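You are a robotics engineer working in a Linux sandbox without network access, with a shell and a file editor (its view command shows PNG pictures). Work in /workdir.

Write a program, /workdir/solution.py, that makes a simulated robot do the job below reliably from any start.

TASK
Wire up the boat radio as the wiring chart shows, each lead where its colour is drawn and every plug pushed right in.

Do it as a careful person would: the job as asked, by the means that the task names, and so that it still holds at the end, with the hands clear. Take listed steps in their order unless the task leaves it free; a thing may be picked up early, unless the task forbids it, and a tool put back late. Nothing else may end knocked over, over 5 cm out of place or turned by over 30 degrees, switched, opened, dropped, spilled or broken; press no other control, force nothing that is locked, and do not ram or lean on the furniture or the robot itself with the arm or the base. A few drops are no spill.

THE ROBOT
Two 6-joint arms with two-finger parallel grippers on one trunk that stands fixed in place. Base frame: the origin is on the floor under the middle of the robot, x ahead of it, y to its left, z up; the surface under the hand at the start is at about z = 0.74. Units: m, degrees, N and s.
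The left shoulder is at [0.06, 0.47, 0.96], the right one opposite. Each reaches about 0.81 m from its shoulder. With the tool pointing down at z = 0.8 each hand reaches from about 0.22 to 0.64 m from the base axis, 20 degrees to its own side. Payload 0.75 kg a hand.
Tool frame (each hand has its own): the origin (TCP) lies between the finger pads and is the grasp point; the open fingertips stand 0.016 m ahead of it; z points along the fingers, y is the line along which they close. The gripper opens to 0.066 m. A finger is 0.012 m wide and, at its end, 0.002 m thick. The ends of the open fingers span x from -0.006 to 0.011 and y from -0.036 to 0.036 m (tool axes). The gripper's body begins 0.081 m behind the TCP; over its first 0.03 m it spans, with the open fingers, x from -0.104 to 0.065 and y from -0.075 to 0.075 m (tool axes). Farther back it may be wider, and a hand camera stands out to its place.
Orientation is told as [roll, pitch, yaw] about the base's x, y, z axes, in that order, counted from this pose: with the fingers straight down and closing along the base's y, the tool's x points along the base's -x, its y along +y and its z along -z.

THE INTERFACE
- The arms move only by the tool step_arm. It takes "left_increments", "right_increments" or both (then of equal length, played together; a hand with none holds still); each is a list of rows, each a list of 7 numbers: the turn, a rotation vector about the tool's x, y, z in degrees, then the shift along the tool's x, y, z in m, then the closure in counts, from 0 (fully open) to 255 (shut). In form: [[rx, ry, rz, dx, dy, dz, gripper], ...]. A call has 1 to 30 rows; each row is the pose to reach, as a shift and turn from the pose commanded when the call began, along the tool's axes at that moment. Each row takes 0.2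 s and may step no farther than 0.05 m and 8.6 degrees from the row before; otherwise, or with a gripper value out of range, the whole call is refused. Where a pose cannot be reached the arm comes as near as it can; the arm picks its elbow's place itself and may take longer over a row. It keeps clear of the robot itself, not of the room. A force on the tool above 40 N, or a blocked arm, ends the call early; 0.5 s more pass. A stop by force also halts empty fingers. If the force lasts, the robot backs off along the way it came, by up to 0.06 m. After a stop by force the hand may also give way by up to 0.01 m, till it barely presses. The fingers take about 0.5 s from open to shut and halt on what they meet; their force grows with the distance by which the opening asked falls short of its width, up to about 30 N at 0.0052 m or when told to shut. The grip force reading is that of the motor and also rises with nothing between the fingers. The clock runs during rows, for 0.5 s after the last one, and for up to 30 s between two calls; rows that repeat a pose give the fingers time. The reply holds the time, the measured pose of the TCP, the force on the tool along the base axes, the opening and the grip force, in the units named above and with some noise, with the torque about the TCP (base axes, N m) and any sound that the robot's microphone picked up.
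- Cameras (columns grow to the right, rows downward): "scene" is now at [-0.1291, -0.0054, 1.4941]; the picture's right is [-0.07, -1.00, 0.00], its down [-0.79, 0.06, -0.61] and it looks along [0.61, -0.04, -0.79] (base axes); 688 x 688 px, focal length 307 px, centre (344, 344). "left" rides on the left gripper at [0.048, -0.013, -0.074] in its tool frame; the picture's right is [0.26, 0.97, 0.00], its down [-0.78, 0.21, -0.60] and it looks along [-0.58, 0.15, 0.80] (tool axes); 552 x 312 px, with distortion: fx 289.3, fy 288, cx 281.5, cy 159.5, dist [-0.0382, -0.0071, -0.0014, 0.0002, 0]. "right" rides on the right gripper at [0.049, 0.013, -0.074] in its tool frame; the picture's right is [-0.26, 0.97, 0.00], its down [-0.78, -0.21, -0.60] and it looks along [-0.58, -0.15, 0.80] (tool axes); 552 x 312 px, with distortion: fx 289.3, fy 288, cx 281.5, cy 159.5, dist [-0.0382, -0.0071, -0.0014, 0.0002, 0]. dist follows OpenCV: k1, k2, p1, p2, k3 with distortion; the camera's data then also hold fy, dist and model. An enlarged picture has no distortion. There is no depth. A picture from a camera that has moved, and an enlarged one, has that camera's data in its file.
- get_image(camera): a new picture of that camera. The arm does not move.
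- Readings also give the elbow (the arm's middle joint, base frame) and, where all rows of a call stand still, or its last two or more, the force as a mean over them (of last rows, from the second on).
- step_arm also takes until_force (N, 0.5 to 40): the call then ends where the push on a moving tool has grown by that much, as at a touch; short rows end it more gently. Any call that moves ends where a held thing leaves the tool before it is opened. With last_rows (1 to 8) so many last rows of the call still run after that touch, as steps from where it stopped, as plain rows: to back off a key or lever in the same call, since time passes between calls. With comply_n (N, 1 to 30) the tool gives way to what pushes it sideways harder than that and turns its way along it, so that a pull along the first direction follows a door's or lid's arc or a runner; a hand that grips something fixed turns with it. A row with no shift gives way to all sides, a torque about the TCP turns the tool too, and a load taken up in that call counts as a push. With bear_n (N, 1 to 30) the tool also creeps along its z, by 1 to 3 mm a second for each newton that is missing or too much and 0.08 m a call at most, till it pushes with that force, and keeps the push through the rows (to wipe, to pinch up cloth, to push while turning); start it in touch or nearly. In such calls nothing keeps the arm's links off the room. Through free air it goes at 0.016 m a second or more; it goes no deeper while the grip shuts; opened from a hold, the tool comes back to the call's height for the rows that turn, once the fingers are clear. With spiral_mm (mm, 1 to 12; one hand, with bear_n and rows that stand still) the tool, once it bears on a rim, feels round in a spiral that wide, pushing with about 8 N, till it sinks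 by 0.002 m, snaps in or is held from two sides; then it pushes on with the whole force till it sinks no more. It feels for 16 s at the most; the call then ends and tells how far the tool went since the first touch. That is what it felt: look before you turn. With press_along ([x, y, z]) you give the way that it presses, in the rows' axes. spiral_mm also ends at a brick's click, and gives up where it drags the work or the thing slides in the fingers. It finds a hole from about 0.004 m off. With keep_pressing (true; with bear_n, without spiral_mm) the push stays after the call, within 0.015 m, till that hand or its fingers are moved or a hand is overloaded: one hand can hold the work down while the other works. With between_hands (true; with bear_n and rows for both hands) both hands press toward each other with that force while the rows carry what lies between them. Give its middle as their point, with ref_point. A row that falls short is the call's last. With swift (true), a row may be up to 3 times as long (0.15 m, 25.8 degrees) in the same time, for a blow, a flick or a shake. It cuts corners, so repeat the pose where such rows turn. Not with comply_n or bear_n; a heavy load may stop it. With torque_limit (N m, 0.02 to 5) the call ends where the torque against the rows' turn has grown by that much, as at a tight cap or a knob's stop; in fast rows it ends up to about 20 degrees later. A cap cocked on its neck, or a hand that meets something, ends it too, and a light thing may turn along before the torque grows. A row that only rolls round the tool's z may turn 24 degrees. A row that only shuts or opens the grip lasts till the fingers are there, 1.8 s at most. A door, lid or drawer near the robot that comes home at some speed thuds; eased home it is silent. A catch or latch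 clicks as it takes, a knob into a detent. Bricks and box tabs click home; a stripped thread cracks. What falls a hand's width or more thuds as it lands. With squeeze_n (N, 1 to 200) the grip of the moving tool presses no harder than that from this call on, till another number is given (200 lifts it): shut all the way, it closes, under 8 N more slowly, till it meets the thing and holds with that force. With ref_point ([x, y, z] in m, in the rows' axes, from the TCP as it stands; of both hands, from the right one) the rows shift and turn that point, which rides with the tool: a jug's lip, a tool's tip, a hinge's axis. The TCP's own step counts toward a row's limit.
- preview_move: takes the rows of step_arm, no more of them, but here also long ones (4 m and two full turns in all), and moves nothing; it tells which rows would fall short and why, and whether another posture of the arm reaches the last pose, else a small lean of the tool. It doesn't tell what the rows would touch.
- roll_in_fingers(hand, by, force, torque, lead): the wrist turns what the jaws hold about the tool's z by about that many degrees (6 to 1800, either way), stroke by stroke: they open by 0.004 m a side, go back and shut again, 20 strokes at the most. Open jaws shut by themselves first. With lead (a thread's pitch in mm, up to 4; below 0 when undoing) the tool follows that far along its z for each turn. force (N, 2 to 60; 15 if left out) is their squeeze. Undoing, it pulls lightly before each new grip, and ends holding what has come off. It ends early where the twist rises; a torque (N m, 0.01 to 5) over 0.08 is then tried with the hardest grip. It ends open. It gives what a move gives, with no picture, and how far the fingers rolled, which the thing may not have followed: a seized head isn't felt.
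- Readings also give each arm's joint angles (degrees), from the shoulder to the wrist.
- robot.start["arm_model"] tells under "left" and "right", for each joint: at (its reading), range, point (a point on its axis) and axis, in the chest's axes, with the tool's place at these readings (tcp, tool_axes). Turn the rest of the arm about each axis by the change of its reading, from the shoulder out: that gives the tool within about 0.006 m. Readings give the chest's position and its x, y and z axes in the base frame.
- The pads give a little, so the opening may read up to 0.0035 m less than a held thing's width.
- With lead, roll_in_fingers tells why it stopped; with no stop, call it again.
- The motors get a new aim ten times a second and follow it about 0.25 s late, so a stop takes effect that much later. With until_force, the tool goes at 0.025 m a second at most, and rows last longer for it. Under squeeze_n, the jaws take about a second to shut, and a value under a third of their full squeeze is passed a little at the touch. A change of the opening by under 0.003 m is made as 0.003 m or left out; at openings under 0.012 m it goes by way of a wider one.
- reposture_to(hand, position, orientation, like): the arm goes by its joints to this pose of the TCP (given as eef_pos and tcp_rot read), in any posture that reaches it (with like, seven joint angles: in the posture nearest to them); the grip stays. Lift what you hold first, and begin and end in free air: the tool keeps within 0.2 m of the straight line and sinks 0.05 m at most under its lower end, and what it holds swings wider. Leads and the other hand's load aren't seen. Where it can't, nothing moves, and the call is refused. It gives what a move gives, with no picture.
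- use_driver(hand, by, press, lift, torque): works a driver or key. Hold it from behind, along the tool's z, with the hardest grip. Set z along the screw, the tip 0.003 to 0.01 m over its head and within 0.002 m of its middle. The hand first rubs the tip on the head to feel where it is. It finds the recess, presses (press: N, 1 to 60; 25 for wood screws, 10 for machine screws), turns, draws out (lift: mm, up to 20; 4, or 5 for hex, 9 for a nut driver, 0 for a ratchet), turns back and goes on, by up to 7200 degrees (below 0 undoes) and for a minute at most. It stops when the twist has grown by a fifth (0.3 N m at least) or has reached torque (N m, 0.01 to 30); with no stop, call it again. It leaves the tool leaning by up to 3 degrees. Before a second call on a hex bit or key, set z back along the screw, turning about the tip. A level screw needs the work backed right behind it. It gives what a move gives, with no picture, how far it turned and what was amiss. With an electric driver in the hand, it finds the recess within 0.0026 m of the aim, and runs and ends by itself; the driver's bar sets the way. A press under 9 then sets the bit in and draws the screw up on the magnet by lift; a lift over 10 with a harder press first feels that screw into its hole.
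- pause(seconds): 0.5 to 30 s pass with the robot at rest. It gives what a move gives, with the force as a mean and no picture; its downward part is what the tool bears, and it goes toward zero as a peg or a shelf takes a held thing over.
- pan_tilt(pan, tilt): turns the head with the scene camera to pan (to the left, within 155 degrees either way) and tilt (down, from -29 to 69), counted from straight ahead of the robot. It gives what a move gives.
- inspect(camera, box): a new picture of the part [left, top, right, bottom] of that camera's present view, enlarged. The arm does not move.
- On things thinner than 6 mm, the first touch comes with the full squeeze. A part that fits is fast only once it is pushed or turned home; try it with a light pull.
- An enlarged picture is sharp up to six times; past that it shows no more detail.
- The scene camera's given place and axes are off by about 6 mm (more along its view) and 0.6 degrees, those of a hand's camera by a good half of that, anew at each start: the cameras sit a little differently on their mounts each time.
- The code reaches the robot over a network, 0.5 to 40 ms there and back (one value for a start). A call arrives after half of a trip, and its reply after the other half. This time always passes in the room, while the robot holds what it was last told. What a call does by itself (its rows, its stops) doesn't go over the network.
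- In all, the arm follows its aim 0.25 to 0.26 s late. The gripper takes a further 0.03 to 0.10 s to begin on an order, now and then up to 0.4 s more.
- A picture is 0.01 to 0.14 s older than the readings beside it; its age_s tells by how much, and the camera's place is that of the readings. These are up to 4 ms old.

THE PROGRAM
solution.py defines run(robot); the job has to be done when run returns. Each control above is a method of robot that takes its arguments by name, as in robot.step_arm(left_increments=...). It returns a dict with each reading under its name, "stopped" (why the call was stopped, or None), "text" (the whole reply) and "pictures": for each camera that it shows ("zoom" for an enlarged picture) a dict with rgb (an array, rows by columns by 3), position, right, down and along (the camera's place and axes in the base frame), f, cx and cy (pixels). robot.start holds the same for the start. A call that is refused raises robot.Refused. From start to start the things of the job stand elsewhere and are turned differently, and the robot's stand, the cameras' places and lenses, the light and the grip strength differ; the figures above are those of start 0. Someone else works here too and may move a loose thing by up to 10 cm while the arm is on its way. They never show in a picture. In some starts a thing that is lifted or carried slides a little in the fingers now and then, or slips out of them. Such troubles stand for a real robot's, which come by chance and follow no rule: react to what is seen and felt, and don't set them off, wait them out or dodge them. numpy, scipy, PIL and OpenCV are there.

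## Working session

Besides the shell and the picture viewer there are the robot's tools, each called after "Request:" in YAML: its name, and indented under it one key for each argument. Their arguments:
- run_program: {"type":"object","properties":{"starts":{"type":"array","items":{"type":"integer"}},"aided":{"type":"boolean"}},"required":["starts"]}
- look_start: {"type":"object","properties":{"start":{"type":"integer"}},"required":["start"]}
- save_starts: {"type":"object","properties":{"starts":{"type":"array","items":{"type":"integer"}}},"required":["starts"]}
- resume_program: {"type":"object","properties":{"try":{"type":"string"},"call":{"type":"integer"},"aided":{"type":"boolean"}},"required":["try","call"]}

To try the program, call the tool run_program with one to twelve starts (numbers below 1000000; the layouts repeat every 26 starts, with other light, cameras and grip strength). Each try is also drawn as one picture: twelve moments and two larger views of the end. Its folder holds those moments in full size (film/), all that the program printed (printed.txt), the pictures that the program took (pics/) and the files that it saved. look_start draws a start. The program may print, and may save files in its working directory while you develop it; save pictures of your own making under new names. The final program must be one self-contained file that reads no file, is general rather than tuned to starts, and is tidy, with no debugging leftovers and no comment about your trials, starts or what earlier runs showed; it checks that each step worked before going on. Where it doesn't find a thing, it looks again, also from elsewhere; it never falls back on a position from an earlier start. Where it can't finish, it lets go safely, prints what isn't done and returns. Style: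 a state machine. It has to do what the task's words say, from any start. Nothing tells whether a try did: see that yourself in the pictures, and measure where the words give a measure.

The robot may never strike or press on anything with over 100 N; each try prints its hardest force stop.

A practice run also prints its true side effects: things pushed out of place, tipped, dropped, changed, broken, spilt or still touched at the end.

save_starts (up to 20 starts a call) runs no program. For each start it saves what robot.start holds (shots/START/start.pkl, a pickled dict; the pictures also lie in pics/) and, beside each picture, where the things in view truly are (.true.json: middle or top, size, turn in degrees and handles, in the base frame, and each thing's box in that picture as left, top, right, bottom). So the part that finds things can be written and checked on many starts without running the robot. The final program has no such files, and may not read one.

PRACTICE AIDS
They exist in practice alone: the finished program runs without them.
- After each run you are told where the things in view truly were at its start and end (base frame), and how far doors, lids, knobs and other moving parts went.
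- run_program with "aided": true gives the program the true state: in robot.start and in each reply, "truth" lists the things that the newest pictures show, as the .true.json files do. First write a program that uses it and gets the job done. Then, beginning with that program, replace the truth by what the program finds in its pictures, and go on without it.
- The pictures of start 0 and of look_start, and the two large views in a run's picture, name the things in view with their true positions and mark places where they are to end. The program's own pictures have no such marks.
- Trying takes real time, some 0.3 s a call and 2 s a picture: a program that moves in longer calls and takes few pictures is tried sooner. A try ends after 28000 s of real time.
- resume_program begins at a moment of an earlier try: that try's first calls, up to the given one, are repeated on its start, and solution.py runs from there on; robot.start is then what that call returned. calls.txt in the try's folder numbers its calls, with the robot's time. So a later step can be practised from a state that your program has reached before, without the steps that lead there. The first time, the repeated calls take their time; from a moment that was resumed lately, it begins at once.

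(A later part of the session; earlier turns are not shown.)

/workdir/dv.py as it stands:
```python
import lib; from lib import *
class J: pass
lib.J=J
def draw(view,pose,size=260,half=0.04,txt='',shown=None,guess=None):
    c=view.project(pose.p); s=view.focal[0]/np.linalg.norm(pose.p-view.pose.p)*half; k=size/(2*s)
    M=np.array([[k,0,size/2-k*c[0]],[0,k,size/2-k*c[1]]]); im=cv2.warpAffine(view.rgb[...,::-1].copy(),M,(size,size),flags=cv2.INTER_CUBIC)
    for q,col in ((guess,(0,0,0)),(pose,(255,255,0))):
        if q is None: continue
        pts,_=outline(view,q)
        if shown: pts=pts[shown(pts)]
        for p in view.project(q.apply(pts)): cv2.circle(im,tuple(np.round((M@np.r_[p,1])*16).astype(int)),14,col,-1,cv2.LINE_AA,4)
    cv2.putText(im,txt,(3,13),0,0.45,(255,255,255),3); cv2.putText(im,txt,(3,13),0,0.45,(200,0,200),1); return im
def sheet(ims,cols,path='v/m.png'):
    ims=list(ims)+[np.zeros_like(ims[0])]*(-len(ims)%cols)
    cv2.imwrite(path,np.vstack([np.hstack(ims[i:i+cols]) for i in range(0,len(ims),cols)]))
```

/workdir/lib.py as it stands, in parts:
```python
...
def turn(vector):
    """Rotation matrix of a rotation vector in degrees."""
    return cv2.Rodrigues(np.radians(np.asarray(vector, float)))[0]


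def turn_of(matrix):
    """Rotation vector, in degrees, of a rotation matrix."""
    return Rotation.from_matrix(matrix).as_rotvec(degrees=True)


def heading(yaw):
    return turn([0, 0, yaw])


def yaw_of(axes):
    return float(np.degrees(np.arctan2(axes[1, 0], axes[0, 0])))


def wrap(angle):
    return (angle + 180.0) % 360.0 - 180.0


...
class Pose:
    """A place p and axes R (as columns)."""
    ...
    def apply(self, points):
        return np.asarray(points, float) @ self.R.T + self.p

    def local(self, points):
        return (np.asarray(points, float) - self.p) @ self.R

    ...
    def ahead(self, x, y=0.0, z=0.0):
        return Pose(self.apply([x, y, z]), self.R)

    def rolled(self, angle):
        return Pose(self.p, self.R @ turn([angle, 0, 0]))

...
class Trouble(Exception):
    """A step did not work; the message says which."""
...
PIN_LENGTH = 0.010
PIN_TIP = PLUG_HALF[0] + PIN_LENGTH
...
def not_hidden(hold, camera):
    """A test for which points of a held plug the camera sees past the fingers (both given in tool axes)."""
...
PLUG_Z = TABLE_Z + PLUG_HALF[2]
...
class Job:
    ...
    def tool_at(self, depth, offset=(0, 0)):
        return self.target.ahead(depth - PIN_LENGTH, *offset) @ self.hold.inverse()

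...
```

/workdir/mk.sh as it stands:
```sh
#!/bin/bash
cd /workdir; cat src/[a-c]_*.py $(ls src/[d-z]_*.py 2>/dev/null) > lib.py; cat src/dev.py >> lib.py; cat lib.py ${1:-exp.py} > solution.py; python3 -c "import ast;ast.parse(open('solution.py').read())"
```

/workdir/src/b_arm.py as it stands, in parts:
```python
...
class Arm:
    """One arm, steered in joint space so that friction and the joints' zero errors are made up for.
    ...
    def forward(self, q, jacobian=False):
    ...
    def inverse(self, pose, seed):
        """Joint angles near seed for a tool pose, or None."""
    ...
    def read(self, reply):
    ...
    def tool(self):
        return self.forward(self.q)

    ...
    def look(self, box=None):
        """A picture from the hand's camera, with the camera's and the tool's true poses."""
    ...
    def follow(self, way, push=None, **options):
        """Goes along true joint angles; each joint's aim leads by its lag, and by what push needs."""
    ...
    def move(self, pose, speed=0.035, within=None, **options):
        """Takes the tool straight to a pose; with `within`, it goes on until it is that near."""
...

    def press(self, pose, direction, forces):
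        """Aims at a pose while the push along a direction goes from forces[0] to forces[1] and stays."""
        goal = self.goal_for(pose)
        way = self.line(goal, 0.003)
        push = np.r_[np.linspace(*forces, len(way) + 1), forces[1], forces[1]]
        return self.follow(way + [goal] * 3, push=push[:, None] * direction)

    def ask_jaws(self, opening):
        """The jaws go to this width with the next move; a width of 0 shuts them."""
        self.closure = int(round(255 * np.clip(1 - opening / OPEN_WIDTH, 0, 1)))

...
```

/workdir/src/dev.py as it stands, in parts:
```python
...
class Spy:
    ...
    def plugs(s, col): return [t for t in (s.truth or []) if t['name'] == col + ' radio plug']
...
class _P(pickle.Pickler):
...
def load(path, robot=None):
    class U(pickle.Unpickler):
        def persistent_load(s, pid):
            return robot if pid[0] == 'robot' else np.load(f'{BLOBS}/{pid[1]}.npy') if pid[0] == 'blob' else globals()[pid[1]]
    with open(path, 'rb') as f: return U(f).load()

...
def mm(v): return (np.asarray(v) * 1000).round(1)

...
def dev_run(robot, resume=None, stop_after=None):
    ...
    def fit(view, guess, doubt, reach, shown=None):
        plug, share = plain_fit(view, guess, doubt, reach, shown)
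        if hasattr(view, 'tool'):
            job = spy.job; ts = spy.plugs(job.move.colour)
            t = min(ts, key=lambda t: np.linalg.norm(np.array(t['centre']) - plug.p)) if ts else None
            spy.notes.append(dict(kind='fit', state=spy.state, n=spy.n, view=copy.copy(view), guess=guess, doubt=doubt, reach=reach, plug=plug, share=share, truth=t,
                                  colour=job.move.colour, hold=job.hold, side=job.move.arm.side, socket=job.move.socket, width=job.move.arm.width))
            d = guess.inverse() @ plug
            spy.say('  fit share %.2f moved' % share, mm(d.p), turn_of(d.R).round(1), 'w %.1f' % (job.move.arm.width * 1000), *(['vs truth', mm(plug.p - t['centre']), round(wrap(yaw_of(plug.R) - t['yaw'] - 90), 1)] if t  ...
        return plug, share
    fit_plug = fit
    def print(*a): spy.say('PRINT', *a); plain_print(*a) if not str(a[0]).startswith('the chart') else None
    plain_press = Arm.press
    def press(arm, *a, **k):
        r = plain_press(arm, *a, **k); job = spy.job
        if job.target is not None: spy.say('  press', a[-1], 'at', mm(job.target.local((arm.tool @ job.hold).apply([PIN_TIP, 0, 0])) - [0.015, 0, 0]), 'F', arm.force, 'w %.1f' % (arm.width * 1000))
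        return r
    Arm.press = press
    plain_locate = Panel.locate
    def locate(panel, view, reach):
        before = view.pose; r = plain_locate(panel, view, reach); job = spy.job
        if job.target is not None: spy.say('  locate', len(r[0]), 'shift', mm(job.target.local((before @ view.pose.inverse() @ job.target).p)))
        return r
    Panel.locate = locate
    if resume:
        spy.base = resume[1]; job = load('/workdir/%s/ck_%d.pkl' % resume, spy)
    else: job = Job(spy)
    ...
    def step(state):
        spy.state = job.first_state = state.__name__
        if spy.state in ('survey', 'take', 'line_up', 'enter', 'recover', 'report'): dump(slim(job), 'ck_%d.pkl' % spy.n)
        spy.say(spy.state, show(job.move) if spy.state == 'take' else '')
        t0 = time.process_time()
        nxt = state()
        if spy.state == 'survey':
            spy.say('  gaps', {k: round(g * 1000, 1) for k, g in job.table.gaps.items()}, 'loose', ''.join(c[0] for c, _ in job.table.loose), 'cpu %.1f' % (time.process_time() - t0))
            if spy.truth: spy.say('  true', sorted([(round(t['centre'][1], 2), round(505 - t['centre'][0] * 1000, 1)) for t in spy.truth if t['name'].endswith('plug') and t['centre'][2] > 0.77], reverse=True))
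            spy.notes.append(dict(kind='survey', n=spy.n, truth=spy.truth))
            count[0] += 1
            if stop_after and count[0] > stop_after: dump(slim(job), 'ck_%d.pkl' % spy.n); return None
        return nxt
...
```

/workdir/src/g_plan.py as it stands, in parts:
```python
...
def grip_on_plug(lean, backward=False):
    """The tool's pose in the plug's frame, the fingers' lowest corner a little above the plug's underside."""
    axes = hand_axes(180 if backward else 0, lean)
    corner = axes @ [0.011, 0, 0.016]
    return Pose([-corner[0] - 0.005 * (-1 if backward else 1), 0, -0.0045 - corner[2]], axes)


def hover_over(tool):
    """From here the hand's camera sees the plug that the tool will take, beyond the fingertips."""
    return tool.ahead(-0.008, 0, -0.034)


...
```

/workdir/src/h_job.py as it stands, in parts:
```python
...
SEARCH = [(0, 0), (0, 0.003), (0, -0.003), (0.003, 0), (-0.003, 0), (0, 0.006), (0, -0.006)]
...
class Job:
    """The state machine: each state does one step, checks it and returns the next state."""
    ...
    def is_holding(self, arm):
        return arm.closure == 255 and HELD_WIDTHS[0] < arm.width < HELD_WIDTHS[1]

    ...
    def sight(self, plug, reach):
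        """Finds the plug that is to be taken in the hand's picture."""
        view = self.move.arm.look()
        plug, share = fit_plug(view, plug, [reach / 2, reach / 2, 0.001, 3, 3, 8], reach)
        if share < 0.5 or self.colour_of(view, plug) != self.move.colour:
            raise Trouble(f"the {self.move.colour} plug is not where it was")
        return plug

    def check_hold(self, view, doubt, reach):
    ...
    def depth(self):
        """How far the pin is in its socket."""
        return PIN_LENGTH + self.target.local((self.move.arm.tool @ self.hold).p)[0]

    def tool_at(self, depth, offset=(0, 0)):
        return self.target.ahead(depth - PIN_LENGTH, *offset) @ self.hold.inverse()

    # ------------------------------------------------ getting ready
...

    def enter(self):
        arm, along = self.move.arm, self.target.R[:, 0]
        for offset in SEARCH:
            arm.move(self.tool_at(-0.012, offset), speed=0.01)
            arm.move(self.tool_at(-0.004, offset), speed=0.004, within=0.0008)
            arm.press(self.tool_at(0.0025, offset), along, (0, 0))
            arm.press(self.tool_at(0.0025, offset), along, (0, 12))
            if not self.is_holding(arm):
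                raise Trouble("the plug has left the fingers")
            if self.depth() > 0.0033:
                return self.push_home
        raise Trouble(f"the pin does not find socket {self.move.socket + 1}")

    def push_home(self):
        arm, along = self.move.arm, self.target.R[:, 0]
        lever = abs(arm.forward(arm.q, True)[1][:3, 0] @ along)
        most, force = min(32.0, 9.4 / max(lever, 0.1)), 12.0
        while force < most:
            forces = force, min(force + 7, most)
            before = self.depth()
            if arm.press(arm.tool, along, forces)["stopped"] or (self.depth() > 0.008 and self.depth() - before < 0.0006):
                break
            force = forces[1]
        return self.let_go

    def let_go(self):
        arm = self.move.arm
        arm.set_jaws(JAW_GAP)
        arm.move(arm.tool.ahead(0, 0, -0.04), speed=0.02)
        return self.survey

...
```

View /workdir/v/m.png

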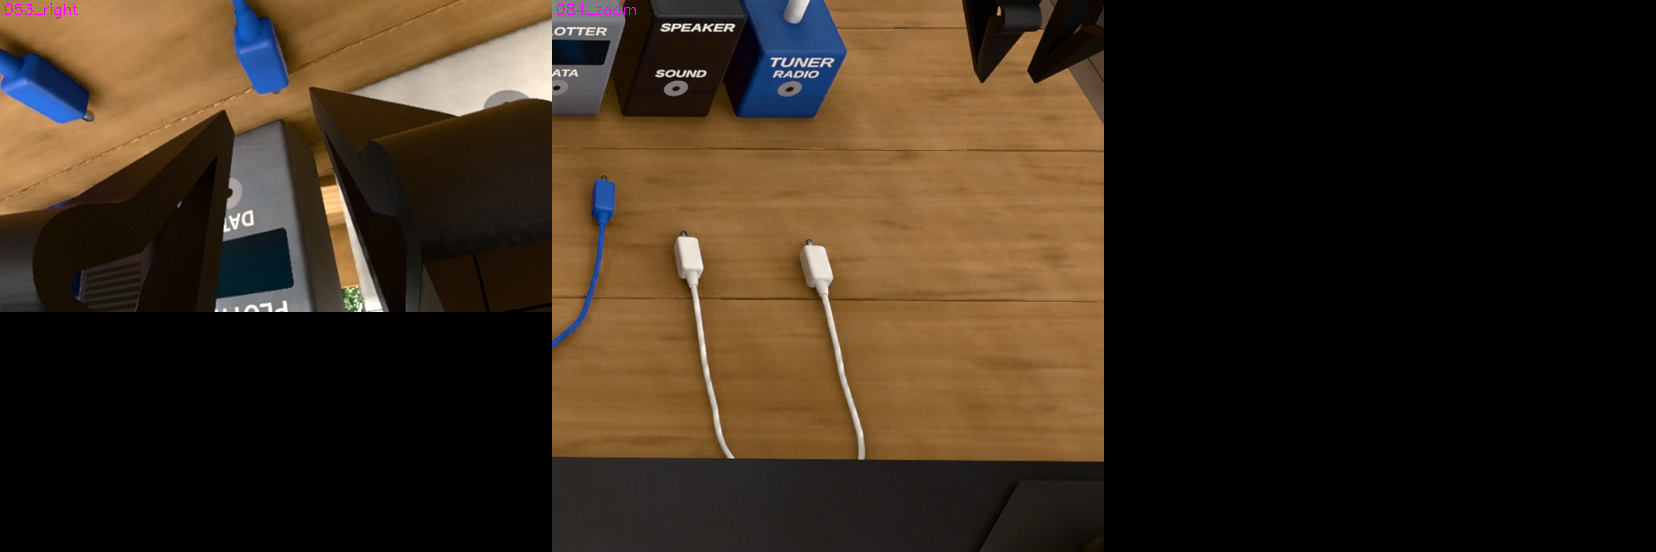

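```bash
cd /workdir && cat > t9.py <<'EOF'
from dv import *
import sys
log,notes=load(sys.argv[1]+'/log.pkl')
for n in notes:
    if n['kind']=='survey': print([(t['name'][:3],t['centre'],t['yaw'],t['tilt'],t['foot_top_z']) for t in n['truth'] if t['name'].endswith('plug') and t['centre'][2]>0.77])
    else: print(n['state'],n['truth']['centre'],n['truth']['yaw'],n['truth']['tilt'],n['truth']['foot_top_z'],'est pitch',np.degrees(np.arcsin(n['plug'].R[2,0])).round(1), 'hold',mm(n['hold'].p) if n['hold'] else '')
ims=[draw(n['view'],n['plug'],size=300,half=0.035,txt=f"{n['state']} {n['share']:.2f}",shown=None if n['hold'] is None else not_hidden(n['hold'],(n['view'].tool.inverse()@n['view'].pose).p)) for n in notes if n['kind']=='fit']
sheet(ims,4)
EOF
python3 t9.py runs/017_start2; ls runs/017_start2
```

```text
[]
take [0.464, -0.167, 0.748] -101.0 90 [0.74, 0.756] est pitch -0.3 hold 
take [0.464, -0.166, 0.749] -104.0 90 [0.74, 0.758] est pitch -0.1 hold [ 5.8  0.  14.8]
line_up [0.404, -0.128, 0.805] -90.0 90 [0.797, 0.813] est pitch 0.2 hold [ 5.5 -0.3 12.8]
line_up [0.462, -0.128, 0.782] -90.0 90 [0.774, 0.79] est pitch -0.0 hold [ 5.2 -0.5 13.2]
[('blu', [0.499, -0.129, 0.782], -88.0, 85, [0.772, 0.792])]
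take [0.401, 0.092, 0.748] -67.0 90 [0.74, 0.756] est pitch -1.5 hold 
take [0.401, 0.093, 0.749] -66.0 90 [0.74, 0.758] est pitch -1.0 hold [ 4.4  0.  14.5]
line_up [0.402, 0.119, 0.807] -89.0 91 [0.798, 0.815] est pitch 3.1 hold [ 3.7  0.2 12.2]
line_up [0.459, 0.12, 0.781] -88.0 88 [0.772, 0.79] est pitch 0.9 hold [ 3.   0.1 13.8]
[('red', [0.499, 0.119, 0.781], -88.0, 87, [0.772, 0.791]), ('blu', [0.499, -0.129, 0.782], -88.0, 85, [0.772, 0.792])]
take [0.374, -0.309, 0.748] -94.0 90 [0.74, 0.756] est pitch 0.1 hold 
take [0.374, -0.307, 0.748] -94.0 90 [0.74, 0.756] est pitch -0.2 hold [ 6.5  0.  14.9]
line_up [0.403, -0.326, 0.803] -90.0 90 [0.794, 0.812] est pitch -0.1 hold [ 6.9 -0.1 14.1]
line_up [0.462, -0.324, 0.779] -90.0 89 [0.77, 0.788] est pitch -0.3 hold [ 6.6 -0.2 14.4]
[('red', [0.499, 0.119, 0.781], -88.0, 87, [0.772, 0.791]), ('whi', [0.504, -0.325, 0.781], -90.0, 87, [0.771, 0.791]), ('blu', [0.499, -0.129, 0.782], -88.0, 85, [0.772, 0.792])]
calls.txt
ck_103.pkl
ck_111.pkl
ck_116.pkl
ck_126.pkl
ck_131.pkl
ck_39.pkl
ck_42.pkl
ck_49.pkl
ck_54.pkl
ck_66.pkl
ck_71.pkl
ck_80.pkl
ck_85.pkl
ck_98.pkl
film
film.png
log.pkl
pics
printed.txt
solution.py
trace.txt
```

View /workdir/v/m.png

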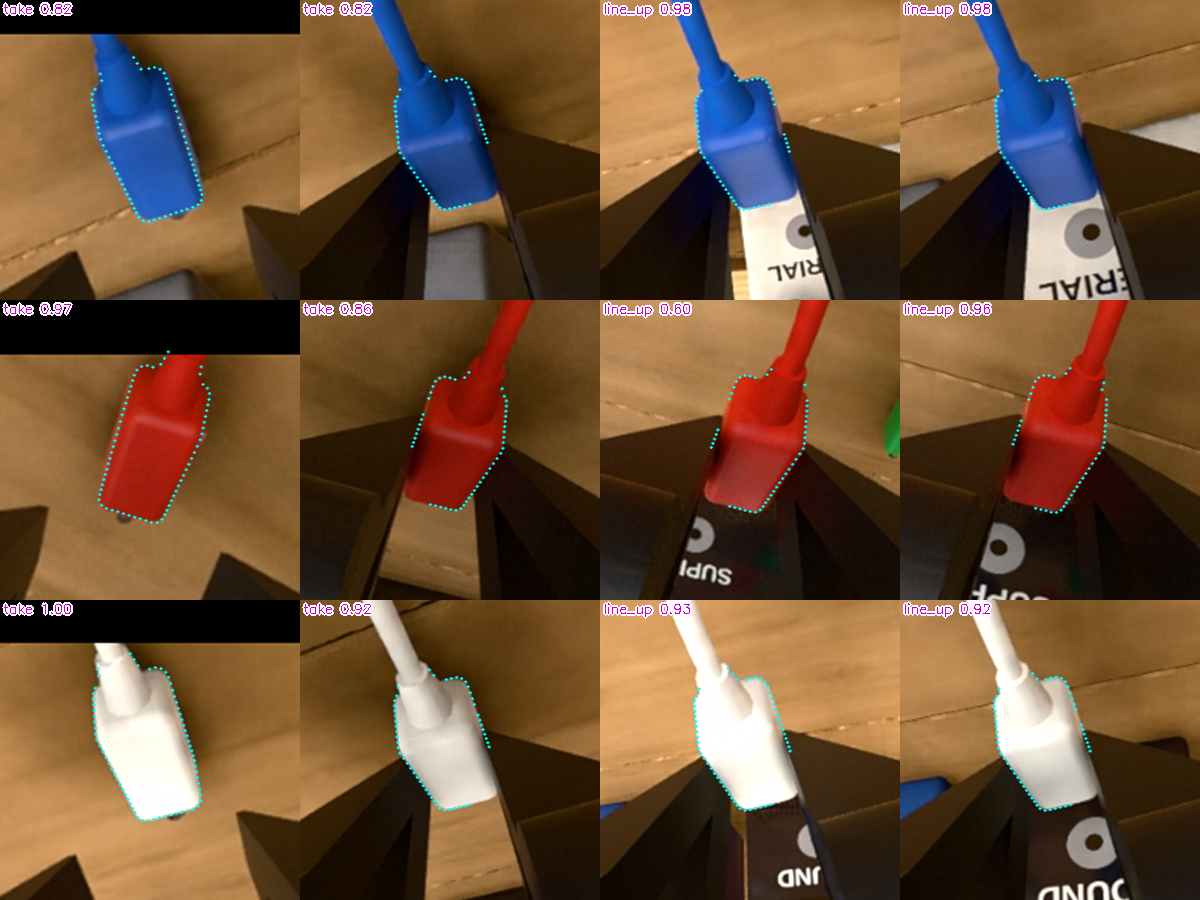

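```bash
cd /workdir && cat > exp.py <<'EOF'
def run(robot):
    spy=Spy(robot); spy.base=CALL; job=load('/workdir/runs/017_start2/ck_%d.pkl'%CALL,spy); spy.job=job
    arm=job.move.arm; along=job.target.R[:,0]
    def say(tag):
        arm.look(); t=max(spy.plugs(job.move.colour),key=lambda t:t['centre'][2])
        tip=job.target.inverse()@arm.tool@job.hold
        spy.say(tag,'tip',mm(tip.apply([PIN_TIP,0,0])-[0.015,0,0]),turn_of(tip.R).round(1),'true',t['centre'],t['yaw'],t['tilt'],'F',arm.force)
    def shove(d0,d1,F0,F1,rows,side=lambda s:(0,0),twist=lambda s:(0,0,0),tail=2):
        way=[];push=[]
        for s in np.r_[np.linspace(0,1,rows+1)[1:],np.ones(tail)]:
            pose=job.target.ahead(d0+(d1-d0)*s-PIN_LENGTH)@Pose([0.02,0,0],turn(twist(s))).ahead(-0.02)@job.hold.inverse()
            way.append(arm.inverse(pose,arm.q)); push.append(job.target.R@[F0+(F1-F0)*s,*side(s)])
        return arm.follow(way,push=np.array(push))
    arm.move(job.tool_at(-0.012), speed=0.01)
    arm.move(job.tool_at(-0.004), speed=0.004, within=0.0008); say('before')
    arm.press(job.tool_at(0.0025), along, (0, 0)); say('in')
    shove(0.0025,0.010,0,8,5); say('8')
    shove(0.010,0.010,8,14,3); say('14')
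    shove(0.010,0.010,14,14,8,side=lambda s:(0,-7*np.sin(2*np.pi*s))); say('14 wz')
    shove(0.010,0.010,14,14,8,side=lambda s:(-5*np.sin(2*np.pi*s),0)); say('14 wy')
    shove(0.010,0.010,14,20,8,twist=lambda s:(8*np.sin(2*np.pi*s),0,0)); say('20 roll')
    shove(0.010,0.010,20,20,8,twist=lambda s:(0,3*np.sin(2*np.pi*s),0)); say('20 pitch')
CALL=54
EOF
./mk.sh
```

```text
(no output)
```

Request:
resume_program:
  try: "runs/017_start2"
  call: 54
  aided: true

```text
start 2: the program ran to its end; ended at 88 s after 18 calls; force stops 0; side effects: rs blue lead a is still touched; picture: runs/018_start2/film.png
truly, at the start (base frame, m): yellow radio lead middle [0.296, -0.089, 0.745]; yellow radio plug middle [0.367, 0.011, 0.748], turned -62.0 degrees; yellow radio plug middle [0.411, -0.075, 0.748], turned -57.0 degrees; red radio lead middle [0.282, 0.094, 0.743]; red radio plug middle [0.365, 0.181, 0.748], turned -67.0 degrees; red radio plug middle [0.401, 0.092, 0.748], turned -67.0 degrees; green radio lead middle [0.32, 0.238, 0.743]; green radio plug middle [0.416, 0.281, 0.748], turned -78.0 degrees; green radio plug middle [0.436, 0.187, 0.748], turned -78.0 degrees; white radio lead middle [0.261, -0.348, 0.743]; white radio plug middle [0.374, -0.309, 0.748], turned -94.0 degrees; white radio plug middle [0.367, -0.404, 0.748], turned -94.0 degrees; blue radio lead middle [0.34, -0.184, 0.744]; blue radio plug middle [0.464, -0.167, 0.748], turned -101.0 degrees; blue radio plug middle [0.428, -0.253, 0.748], turned -102.0 degrees
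truly, at the end (base frame, m): yellow radio lead middle [0.295, -0.088, 0.744]; yellow radio plug middle [0.367, 0.011, 0.748], turned -62.0 degrees; yellow radio plug middle [0.411, -0.075, 0.748], turned -57.0 degrees; red radio lead middle [0.282, 0.094, 0.743]; red radio plug middle [0.365, 0.181, 0.748], turned -67.0 degrees; red radio plug middle [0.401, 0.092, 0.748], turned -67.0 degrees; green radio lead middle [0.32, 0.238, 0.743]; green radio plug middle [0.416, 0.281, 0.748], turned -78.0 degrees; green radio plug middle [0.436, 0.187, 0.748], turned -78.0 degrees; white radio lead middle [0.261, -0.348, 0.743]; white radio plug middle [0.374, -0.309, 0.748], turned -94.0 degrees; white radio plug middle [0.367, -0.404, 0.748], turned -94.0 degrees; blue radio lead middle [0.364, -0.164, 0.753]; blue radio plug middle [0.505, -0.128, 0.78], turned -90.0 degrees; blue radio plug middle [0.428, -0.253, 0.748], turned -103.0 degrees; wiring chart middle [0.769, -0.028, 0.948], turned -110.0 degrees
```

```bash
cd /workdir && cat $(ls -d runs/* | tail -1)/trace.txt; sed -i 's/^CALL=54/CALL=85/' exp.py; ./mk.sh
```

```text
  58   71.6 before tip [-3.5 -0.4 -0.5] [ 0.3  0.1 -0.5] true [0.489, -0.128, 0.78] -90.0 90 F [ 4.6  5.4 -2.3]
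  60   73.8 in tip [ 2.4 -0.3  0.4] [-0.1 -0.2 -0.1] true [0.495, -0.128, 0.781] -90.0 90 F [-5.16 -5.39  1.62]
  62   75.7 8 tip [ 7.4 -0.7 -0.4] [-0.2  0.2 -0.2] true [0.499, -0.128, 0.781] -90.0 88 F [-19.26  -9.92   5.88]
  64   77.3 14 tip [ 8.5 -0.7 -0.4] [-0.1  0.2 -0.3] true [0.501, -0.128, 0.781] -90.0 88 F [-24.35  -9.25   5.9 ]
  66   79.9 14 wz tip [10.4 -0.7 -0.7] [-0.1  0.   0. ] true [0.502, -0.128, 0.78] -89.0 89 F [-20.    -5.41   3.49]
  68   82.4 14 wy tip [10.3 -1.  -0.3] [ 0.2  0.1 -0.6] true [0.502, -0.128, 0.78] -90.0 89 F [-10.05   2.18  -6.73]
  70   85.0 20 roll tip [12.8 -1.1 -0.5] [ 0.  -0.3 -0.7] true [0.505, -0.128, 0.78] -90.0 89 F [-10.35   8.11  -3.44]
  72   87.6 20 pitch tip [12.5 -1.3 -0.2] [ 0.8 -0.4 -0.6] true [0.505, -0.128, 0.78] -90.0 89 F [-19.23  -3.1   -3.54]
```

Request:
resume_program:
  try: "runs/017_start2"
  call: 85
  aided: true

```text
start 2: the program ran to its end; ended at 131 s after 18 calls; force stops 0; side effects: rs red lead b is still touched; picture: runs/019_start2/film.png
truly, at the start (base frame, m): yellow radio lead middle [0.296, -0.089, 0.745]; yellow radio plug middle [0.367, 0.011, 0.748], turned -62.0 degrees; yellow radio plug middle [0.411, -0.075, 0.748], turned -57.0 degrees; red radio lead middle [0.282, 0.094, 0.743]; red radio plug middle [0.365, 0.181, 0.748], turned -67.0 degrees; red radio plug middle [0.401, 0.092, 0.748], turned -67.0 degrees; green radio lead middle [0.32, 0.238, 0.743]; green radio plug middle [0.416, 0.281, 0.748], turned -78.0 degrees; green radio plug middle [0.436, 0.187, 0.748], turned -78.0 degrees; white radio lead middle [0.261, -0.348, 0.743]; white radio plug middle [0.374, -0.309, 0.748], turned -94.0 degrees; white radio plug middle [0.367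, -0.404, 0.748], turned -94.0 degrees; blue radio lead middle [0.34, -0.184, 0.744]; blue radio plug middle [0.464, -0.167, 0.748], turned -101.0 degrees; blue radio plug middle [0.428, -0.253, 0.748], turned -102.0 degrees
truly, at the end (base frame, m): yellow radio lead middle [0.295, -0.088, 0.744]; yellow radio plug middle [0.367, 0.011, 0.748], turned -62.0 degrees; yellow radio plug middle [0.411, -0.075, 0.748], turned -58.0 degrees; red radio lead middle [0.352, 0.097, 0.754]; red radio plug middle [0.365, 0.181, 0.748], turned -67.0 degrees; red radio plug middle [0.504, 0.12, 0.781], turned -90.0 degrees; green radio lead middle [0.32, 0.238, 0.743]; green radio plug middle [0.416, 0.281, 0.748], turned -78.0 degrees; green radio plug middle [0.436, 0.187, 0.748], turned -78.0 degrees; white radio lead middle [0.261, -0.348, 0.743]; white radio plug middle [0.374, -0.309, 0.748], turned -94.0 degrees; white radio plug middle [0.367, -0.404, 0.748], turned -94.0 degrees; blue radio lead middle [0.361, -0.166, 0.755]; blue radio plug middle [0.499, -0.129, 0.782], turned -88.0 degrees; blue radio plug middle [0.428, -0.253, 0.748], turned -103.0 degrees; wiring chart middle [0.769, -0.028, 0.948], turned -110.0 degrees
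```

```bash
cd /workdir && cat $(ls -d runs/* | tail -1)/trace.txt
```

```text
  89  114.7 before tip [-4.  -0.1  0.1] [-0.   0.2 -0.1] true [0.488, 0.119, 0.781] -88.0 87 F [-4.6  4.   1.1]
  91  116.9 in tip [ 1.4 -1.   0.7] [ 0.1  0.  -0.1] true [0.493, 0.118, 0.782] -88.0 87 F [-6.31  5.94  1.07]
  93  118.9 8 tip [7.6 0.3 0.3] [-0.   0.4 -0.1] true [0.499, 0.119, 0.782] -88.0 86 F [-14.4    6.1    2.41]
  95  120.4 14 tip [ 9.3  0.3 -0.1] [-0.4  0.2  0.6] true [0.501, 0.119, 0.781] -88.0 86 F [-21.19   5.65   3.11]
  97  123.0 14 wz tip [10.1  0.3 -0.1] [ 0.4  0.2 -0.3] true [0.501, 0.119, 0.781] -89.0 86 F [-22.31   7.88   2.52]
  99  125.6 14 wy tip [10.9  0.4  0.1] [-0.1 -0.   0. ] true [0.502, 0.119, 0.781] -88.0 86 F [-13.57  -0.61  -5.56]
 101  128.2 20 roll tip [13.2  0.9 -0.2] [-0.1 -0.1 -0.5] true [0.504, 0.12, 0.781] -89.0 86 F [-22.45   5.    -1.83]
 103  130.8 20 pitch tip [13.4  0.4 -0.2] [ 0.3 -0.4 -1.1] true [0.504, 0.12, 0.781] -90.0 88 F [-20.92   4.8   -3.92]
```

```bash
cd /workdir && python3 - <<'EOF'
s=open('src/b_arm.py').read()
a=s.index('    def press(self'); b=s.index('    def ask_jaws')
s=s[:a]+'''    def press(self, poses, pushes):
        """Aims at one pose after the other, each a short way on, while pushing with a force for each."""
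        way = [self.q]
        for pose in poses:
            q = self.inverse(pose, way[-1])
            way.append(way[-1] if q is None or np.abs(q - way[-1]).max() > 30 else q)
        return self.follow(way[1:], push=np.asarray(pushes))

'''+s[b:]
open('src/b_arm.py','w').write(s)
s=open('src/g_plan.py').read()
s=s.replace("-0.0045 - corner[2]","-0.0065 - corner[2]").replace("return tool.ahead(-0.008, 0, -0.034)","return tool.ahead(0.0, 0, -0.036)")
open('src/g_plan.py','w').write(s)
s=open('src/h_job.py').read()
s=s.replace('''[reach / 2, reach / 2, 0.001, 3, 3, 8], reach)
''','''[reach / 2, reach / 2, 0.0002, 0.3, 0.5, 8], reach)
''').replace('''is not where it was")
        return plug
''','''is not where it was")
        return Pose([*plug.p[:2], PLUG_Z], heading(yaw_of(plug.R)))
''')
a=s.index('    def enter(self'); b=s.index('    def let_go')
s=s[:a]+'''    def enter(self):
        arm, middle = self.move.arm, self.target
        for offset in SEARCH:
            self.target = middle.ahead(0, *offset)
            arm.move(self.tool_at(-0.012), speed=0.01)
            arm.move(self.tool_at(-0.004), speed=0.004, within=0.0008)
            self.shove(0.003, (0, 0), 4)
            self.shove(0.006, (0, 10), 5, twist=4)
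            if self.depth() > 0.0033:
                return self.push_home
        raise Trouble(f"the pin does not find socket {self.move.socket + 1}")

    def push_home(self):
        arm = self.move.arm
        lever = abs(arm.forward(arm.q, True)[1][:3, 0] @ self.target.R[:, 0])
        most, force = min(30.0, 9.0 / max(lever, 0.1)), 10.0
        for _ in range(6):
            before, forces = self.depth(), (force, min(force + 7, most))
            stopped = self.shove(before + 0.002, forces, 8, twist=7)
            if self.depth() > 0.0075 and self.depth() - before < 0.0006:
                break
            most -= 2 * stopped
            force = 0.0 if stopped else forces[1]
        return self.let_go

'''+s[b:]
s=s.replace('''    def tool_at(self, depth, offset=(0, 0)):
        return self.target.ahead(depth - PIN_LENGTH, *offset) @ self.hold.inverse()
''','''    def tool_at(self, depth, twist=0.0):
        return self.target.ahead(depth - PIN_LENGTH).rolled(twist) @ self.hold.inverse()

    def shove(self, depth, forces, rows, twist=0.0):
        """Pushes along the pin, twisting it to and fro so that it cannot wedge; tells whether the arm balked."""
        arm, start = self.move.arm, self.depth()
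        parts = np.r_[np.linspace(0, 1, rows + 1)[1:], 1, 1]
        poses = [self.tool_at(start + (depth - start) * part, twist * np.sin(2 * np.pi * part)) for part in parts]
        reply = arm.press(poses, np.outer(np.interp(parts, (0, 0.4), forces), self.target.R[:, 0]))
        if not self.is_holding(arm):
            raise Trouble(f"the {self.move.colour} plug has left the fingers")
        return bool(reply["stopped"])
''')
open('src/h_job.py','w').write(s)
s=open('src/dev.py').read()
a=s.index('    plain_press = Arm.press'); b=s.index('    plain_locate')
s=s[:a]+'''    plain_shove = Job.shove
    def shove(job, *a, **k):
        r = plain_shove(job, *a, **k); arm = job.move.arm
        spy.say('  shove %.0f N' % a[1][1], 'at', mm(job.target.local((arm.tool @ job.hold).apply([PIN_TIP, 0, 0])) - [0.015, 0, 0]), 'F', arm.force.round(0), 'w %.1f' % (arm.width * 1000))
        return r
    Job.shove = shove
'''+s[b:]
s=s.replace("round(wrap(yaw_of(plug.R) - t['yaw'] - 90), 1)]","round(wrap(yaw_of(plug.R) - t['yaw'] - 90), 1), round(90 + np.degrees(np.arcsin(plug.R[2, 0])) - t['tilt'], 1)]")
s=s.replace("        if spy.state == 'survey':\n","        if spy.state == 'calibrate': spy.say('  frame', mm(job.panel.frame.p), round(yaw_of(job.panel.frame.R), 2), mm(job.panel.sockets[[0, 4, 9]]).tolist())\n        if spy.state == 'survey':\n")
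s=s.replace("spy.notes.append(dict(kind='survey', n=spy.n, truth=spy.truth))","spy.notes.append(dict(kind='survey', n=spy.n, truth=spy.truth, views=job.table.views))")
open('src/dev.py','w').write(s)
EOF
echo "def run(robot): dev_run(robot, stop_after=18)" > exp.py; ./mk.sh
```

```text
(no output)
```

Request:
run_program:
  starts: [2,0]
  aided: true

```text
start 2: the program ran to its end; ended at 655 s after 437 calls; force stops 3, the hardest at 57 N; side effects: none; picture: runs/020_start2/film.png
truly, at the start (base frame, m): yellow radio lead middle [0.296, -0.089, 0.745]; yellow radio plug middle [0.367, 0.011, 0.748], turned -62.0 degrees; yellow radio plug middle [0.411, -0.075, 0.748], turned -57.0 degrees; red radio lead middle [0.282, 0.094, 0.743]; red radio plug middle [0.365, 0.181, 0.748], turned -67.0 degrees; red radio plug middle [0.401, 0.092, 0.748], turned -67.0 degrees; green radio lead middle [0.32, 0.238, 0.743]; green radio plug middle [0.416, 0.281, 0.748], turned -78.0 degrees; green radio plug middle [0.436, 0.187, 0.748], turned -78.0 degrees; white radio lead middle [0.261, -0.348, 0.743]; white radio plug middle [0.374, -0.309, 0.748], turned -94.0 degrees; white radio plug middle [0.367, -0.404, 0.748], turned -94.0 degrees; blue radio lead middle [0.34, -0.184, 0.744]; blue radio plug middle [0.464, -0.167, 0.748], turned -101.0 degrees; blue radio plug middle [0.428, -0.253, 0.748], turned -102.0 degrees
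truly, at the end (base frame, m): yellow radio lead middle [0.368, 0.086, 0.752]; yellow radio plug middle [0.504, 0.189, 0.78], turned -87.0 degrees; yellow radio plug middle [0.384, -0.077, 0.754], turned -135.0 degrees; red radio lead middle [0.415, 0.055, 0.762]; red radio plug middle [0.505, 0.028, 0.78], turned -90.0 degrees; red radio plug middle [0.505, 0.12, 0.78], turned -89.0 degrees; green radio lead middle [0.423, -0.118, 0.771]; green radio plug middle [0.505, -0.225, 0.78], turned -90.0 degrees; green radio plug middle [0.505, -0.024, 0.78], turned -89.0 degrees; white radio lead middle [0.42, -0.199, 0.769]; white radio plug middle [0.505, -0.325, 0.78], turned -91.0 degrees; white radio plug middle [0.505, -0.076, 0.78], turned -90.0 degrees; blue radio lead middle [0.43, -0.272, 0.761]; blue radio plug middle [0.505, -0.128, 0.78], turned -90.0 degrees; blue radio plug middle [0.505, -0.42, 0.78], turned -90.0 degrees
take: the green plug is not where it was
take: the green plug is not where it was
take: the green plug is not in the fingers
take: the green plug is not where it was
take: the green plug is not where it was
take: the green plug is not where it was
take: the green plug is not where it was

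start 0: the program ran to its end; ended at 640 s after 404 calls; force stops 1, the hardest at 56 N; side effects: none; picture: runs/020_start0/film.png
truly, at the start (base frame, m): yellow radio lead middle [0.356, -0.187, 0.751]; yellow radio plug middle [0.45, -0.119, 0.748], turned -76.0 degrees; yellow radio plug middle [0.473, -0.212, 0.748], turned -76.0 degrees; red radio lead middle [0.321, 0.059, 0.743]; red radio plug middle [0.44, 0.043, 0.748], turned -122.0 degrees; red radio plug middle [0.39, -0.039, 0.748], turned -122.0 degrees; green radio lead middle [0.363, 0.349, 0.743]; green radio plug middle [0.481, 0.373, 0.748], turned -102.0 degrees; green radio plug middle [0.461, 0.279, 0.748], turned -102.0 degrees; white radio lead middle [0.365, -0.393, 0.743]; white radio plug middle [0.485, -0.392, 0.748], turned -113.0 degrees; white radio plug middle [0.448, -0.48, 0.748], turned -113.0 degrees; blue radio lead middle [0.261, -0.165, 0.743]; blue radio plug middle [0.375, -0.128, 0.748], turned -96.0 degrees; blue radio plug middle [0.365, -0.224, 0.748], turned -96.0 degrees
truly, at the end (base frame, m): yellow radio lead middle [0.39, 0.194, 0.756]; yellow radio plug middle [0.334, 0.117, 0.748], turned 131.0 degrees; yellow radio plug middle [0.505, 0.19, 0.78], turned -90.0 degrees; red radio lead middle [0.358, 0.034, 0.752]; red radio plug middle [0.505, 0.028, 0.78], turned -90.0 degrees; red radio plug middle [0.395, -0.052, 0.748], turned -110.0 degrees; green radio lead middle [0.369, -0.006, 0.753]; green radio plug middle [0.36, -0.079, 0.749], turned -172.0 degrees; green radio plug middle [0.505, -0.024, 0.78], turned -90.0 degrees; white radio lead middle [0.42, -0.2, 0.769]; white radio plug middle [0.505, -0.325, 0.78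], turned -91.0 degrees; white radio plug middle [0.505, -0.076, 0.78], turned -90.0 degrees; blue radio lead middle [0.428, -0.274, 0.764]; blue radio plug middle [0.505, -0.128, 0.78], turned -90.0 degrees; blue radio plug middle [0.505, -0.42, 0.78], turned -91.0 degrees
take: the red plug is not where it was
take: the red plug is not where it was
take: the yellow plug is not where it was
take: the yellow plug is not where it was
take: the yellow plug is not where it was
take: the red plug is not where it was
take: the red plug is not where it was
take: the red plug is not where it was
```

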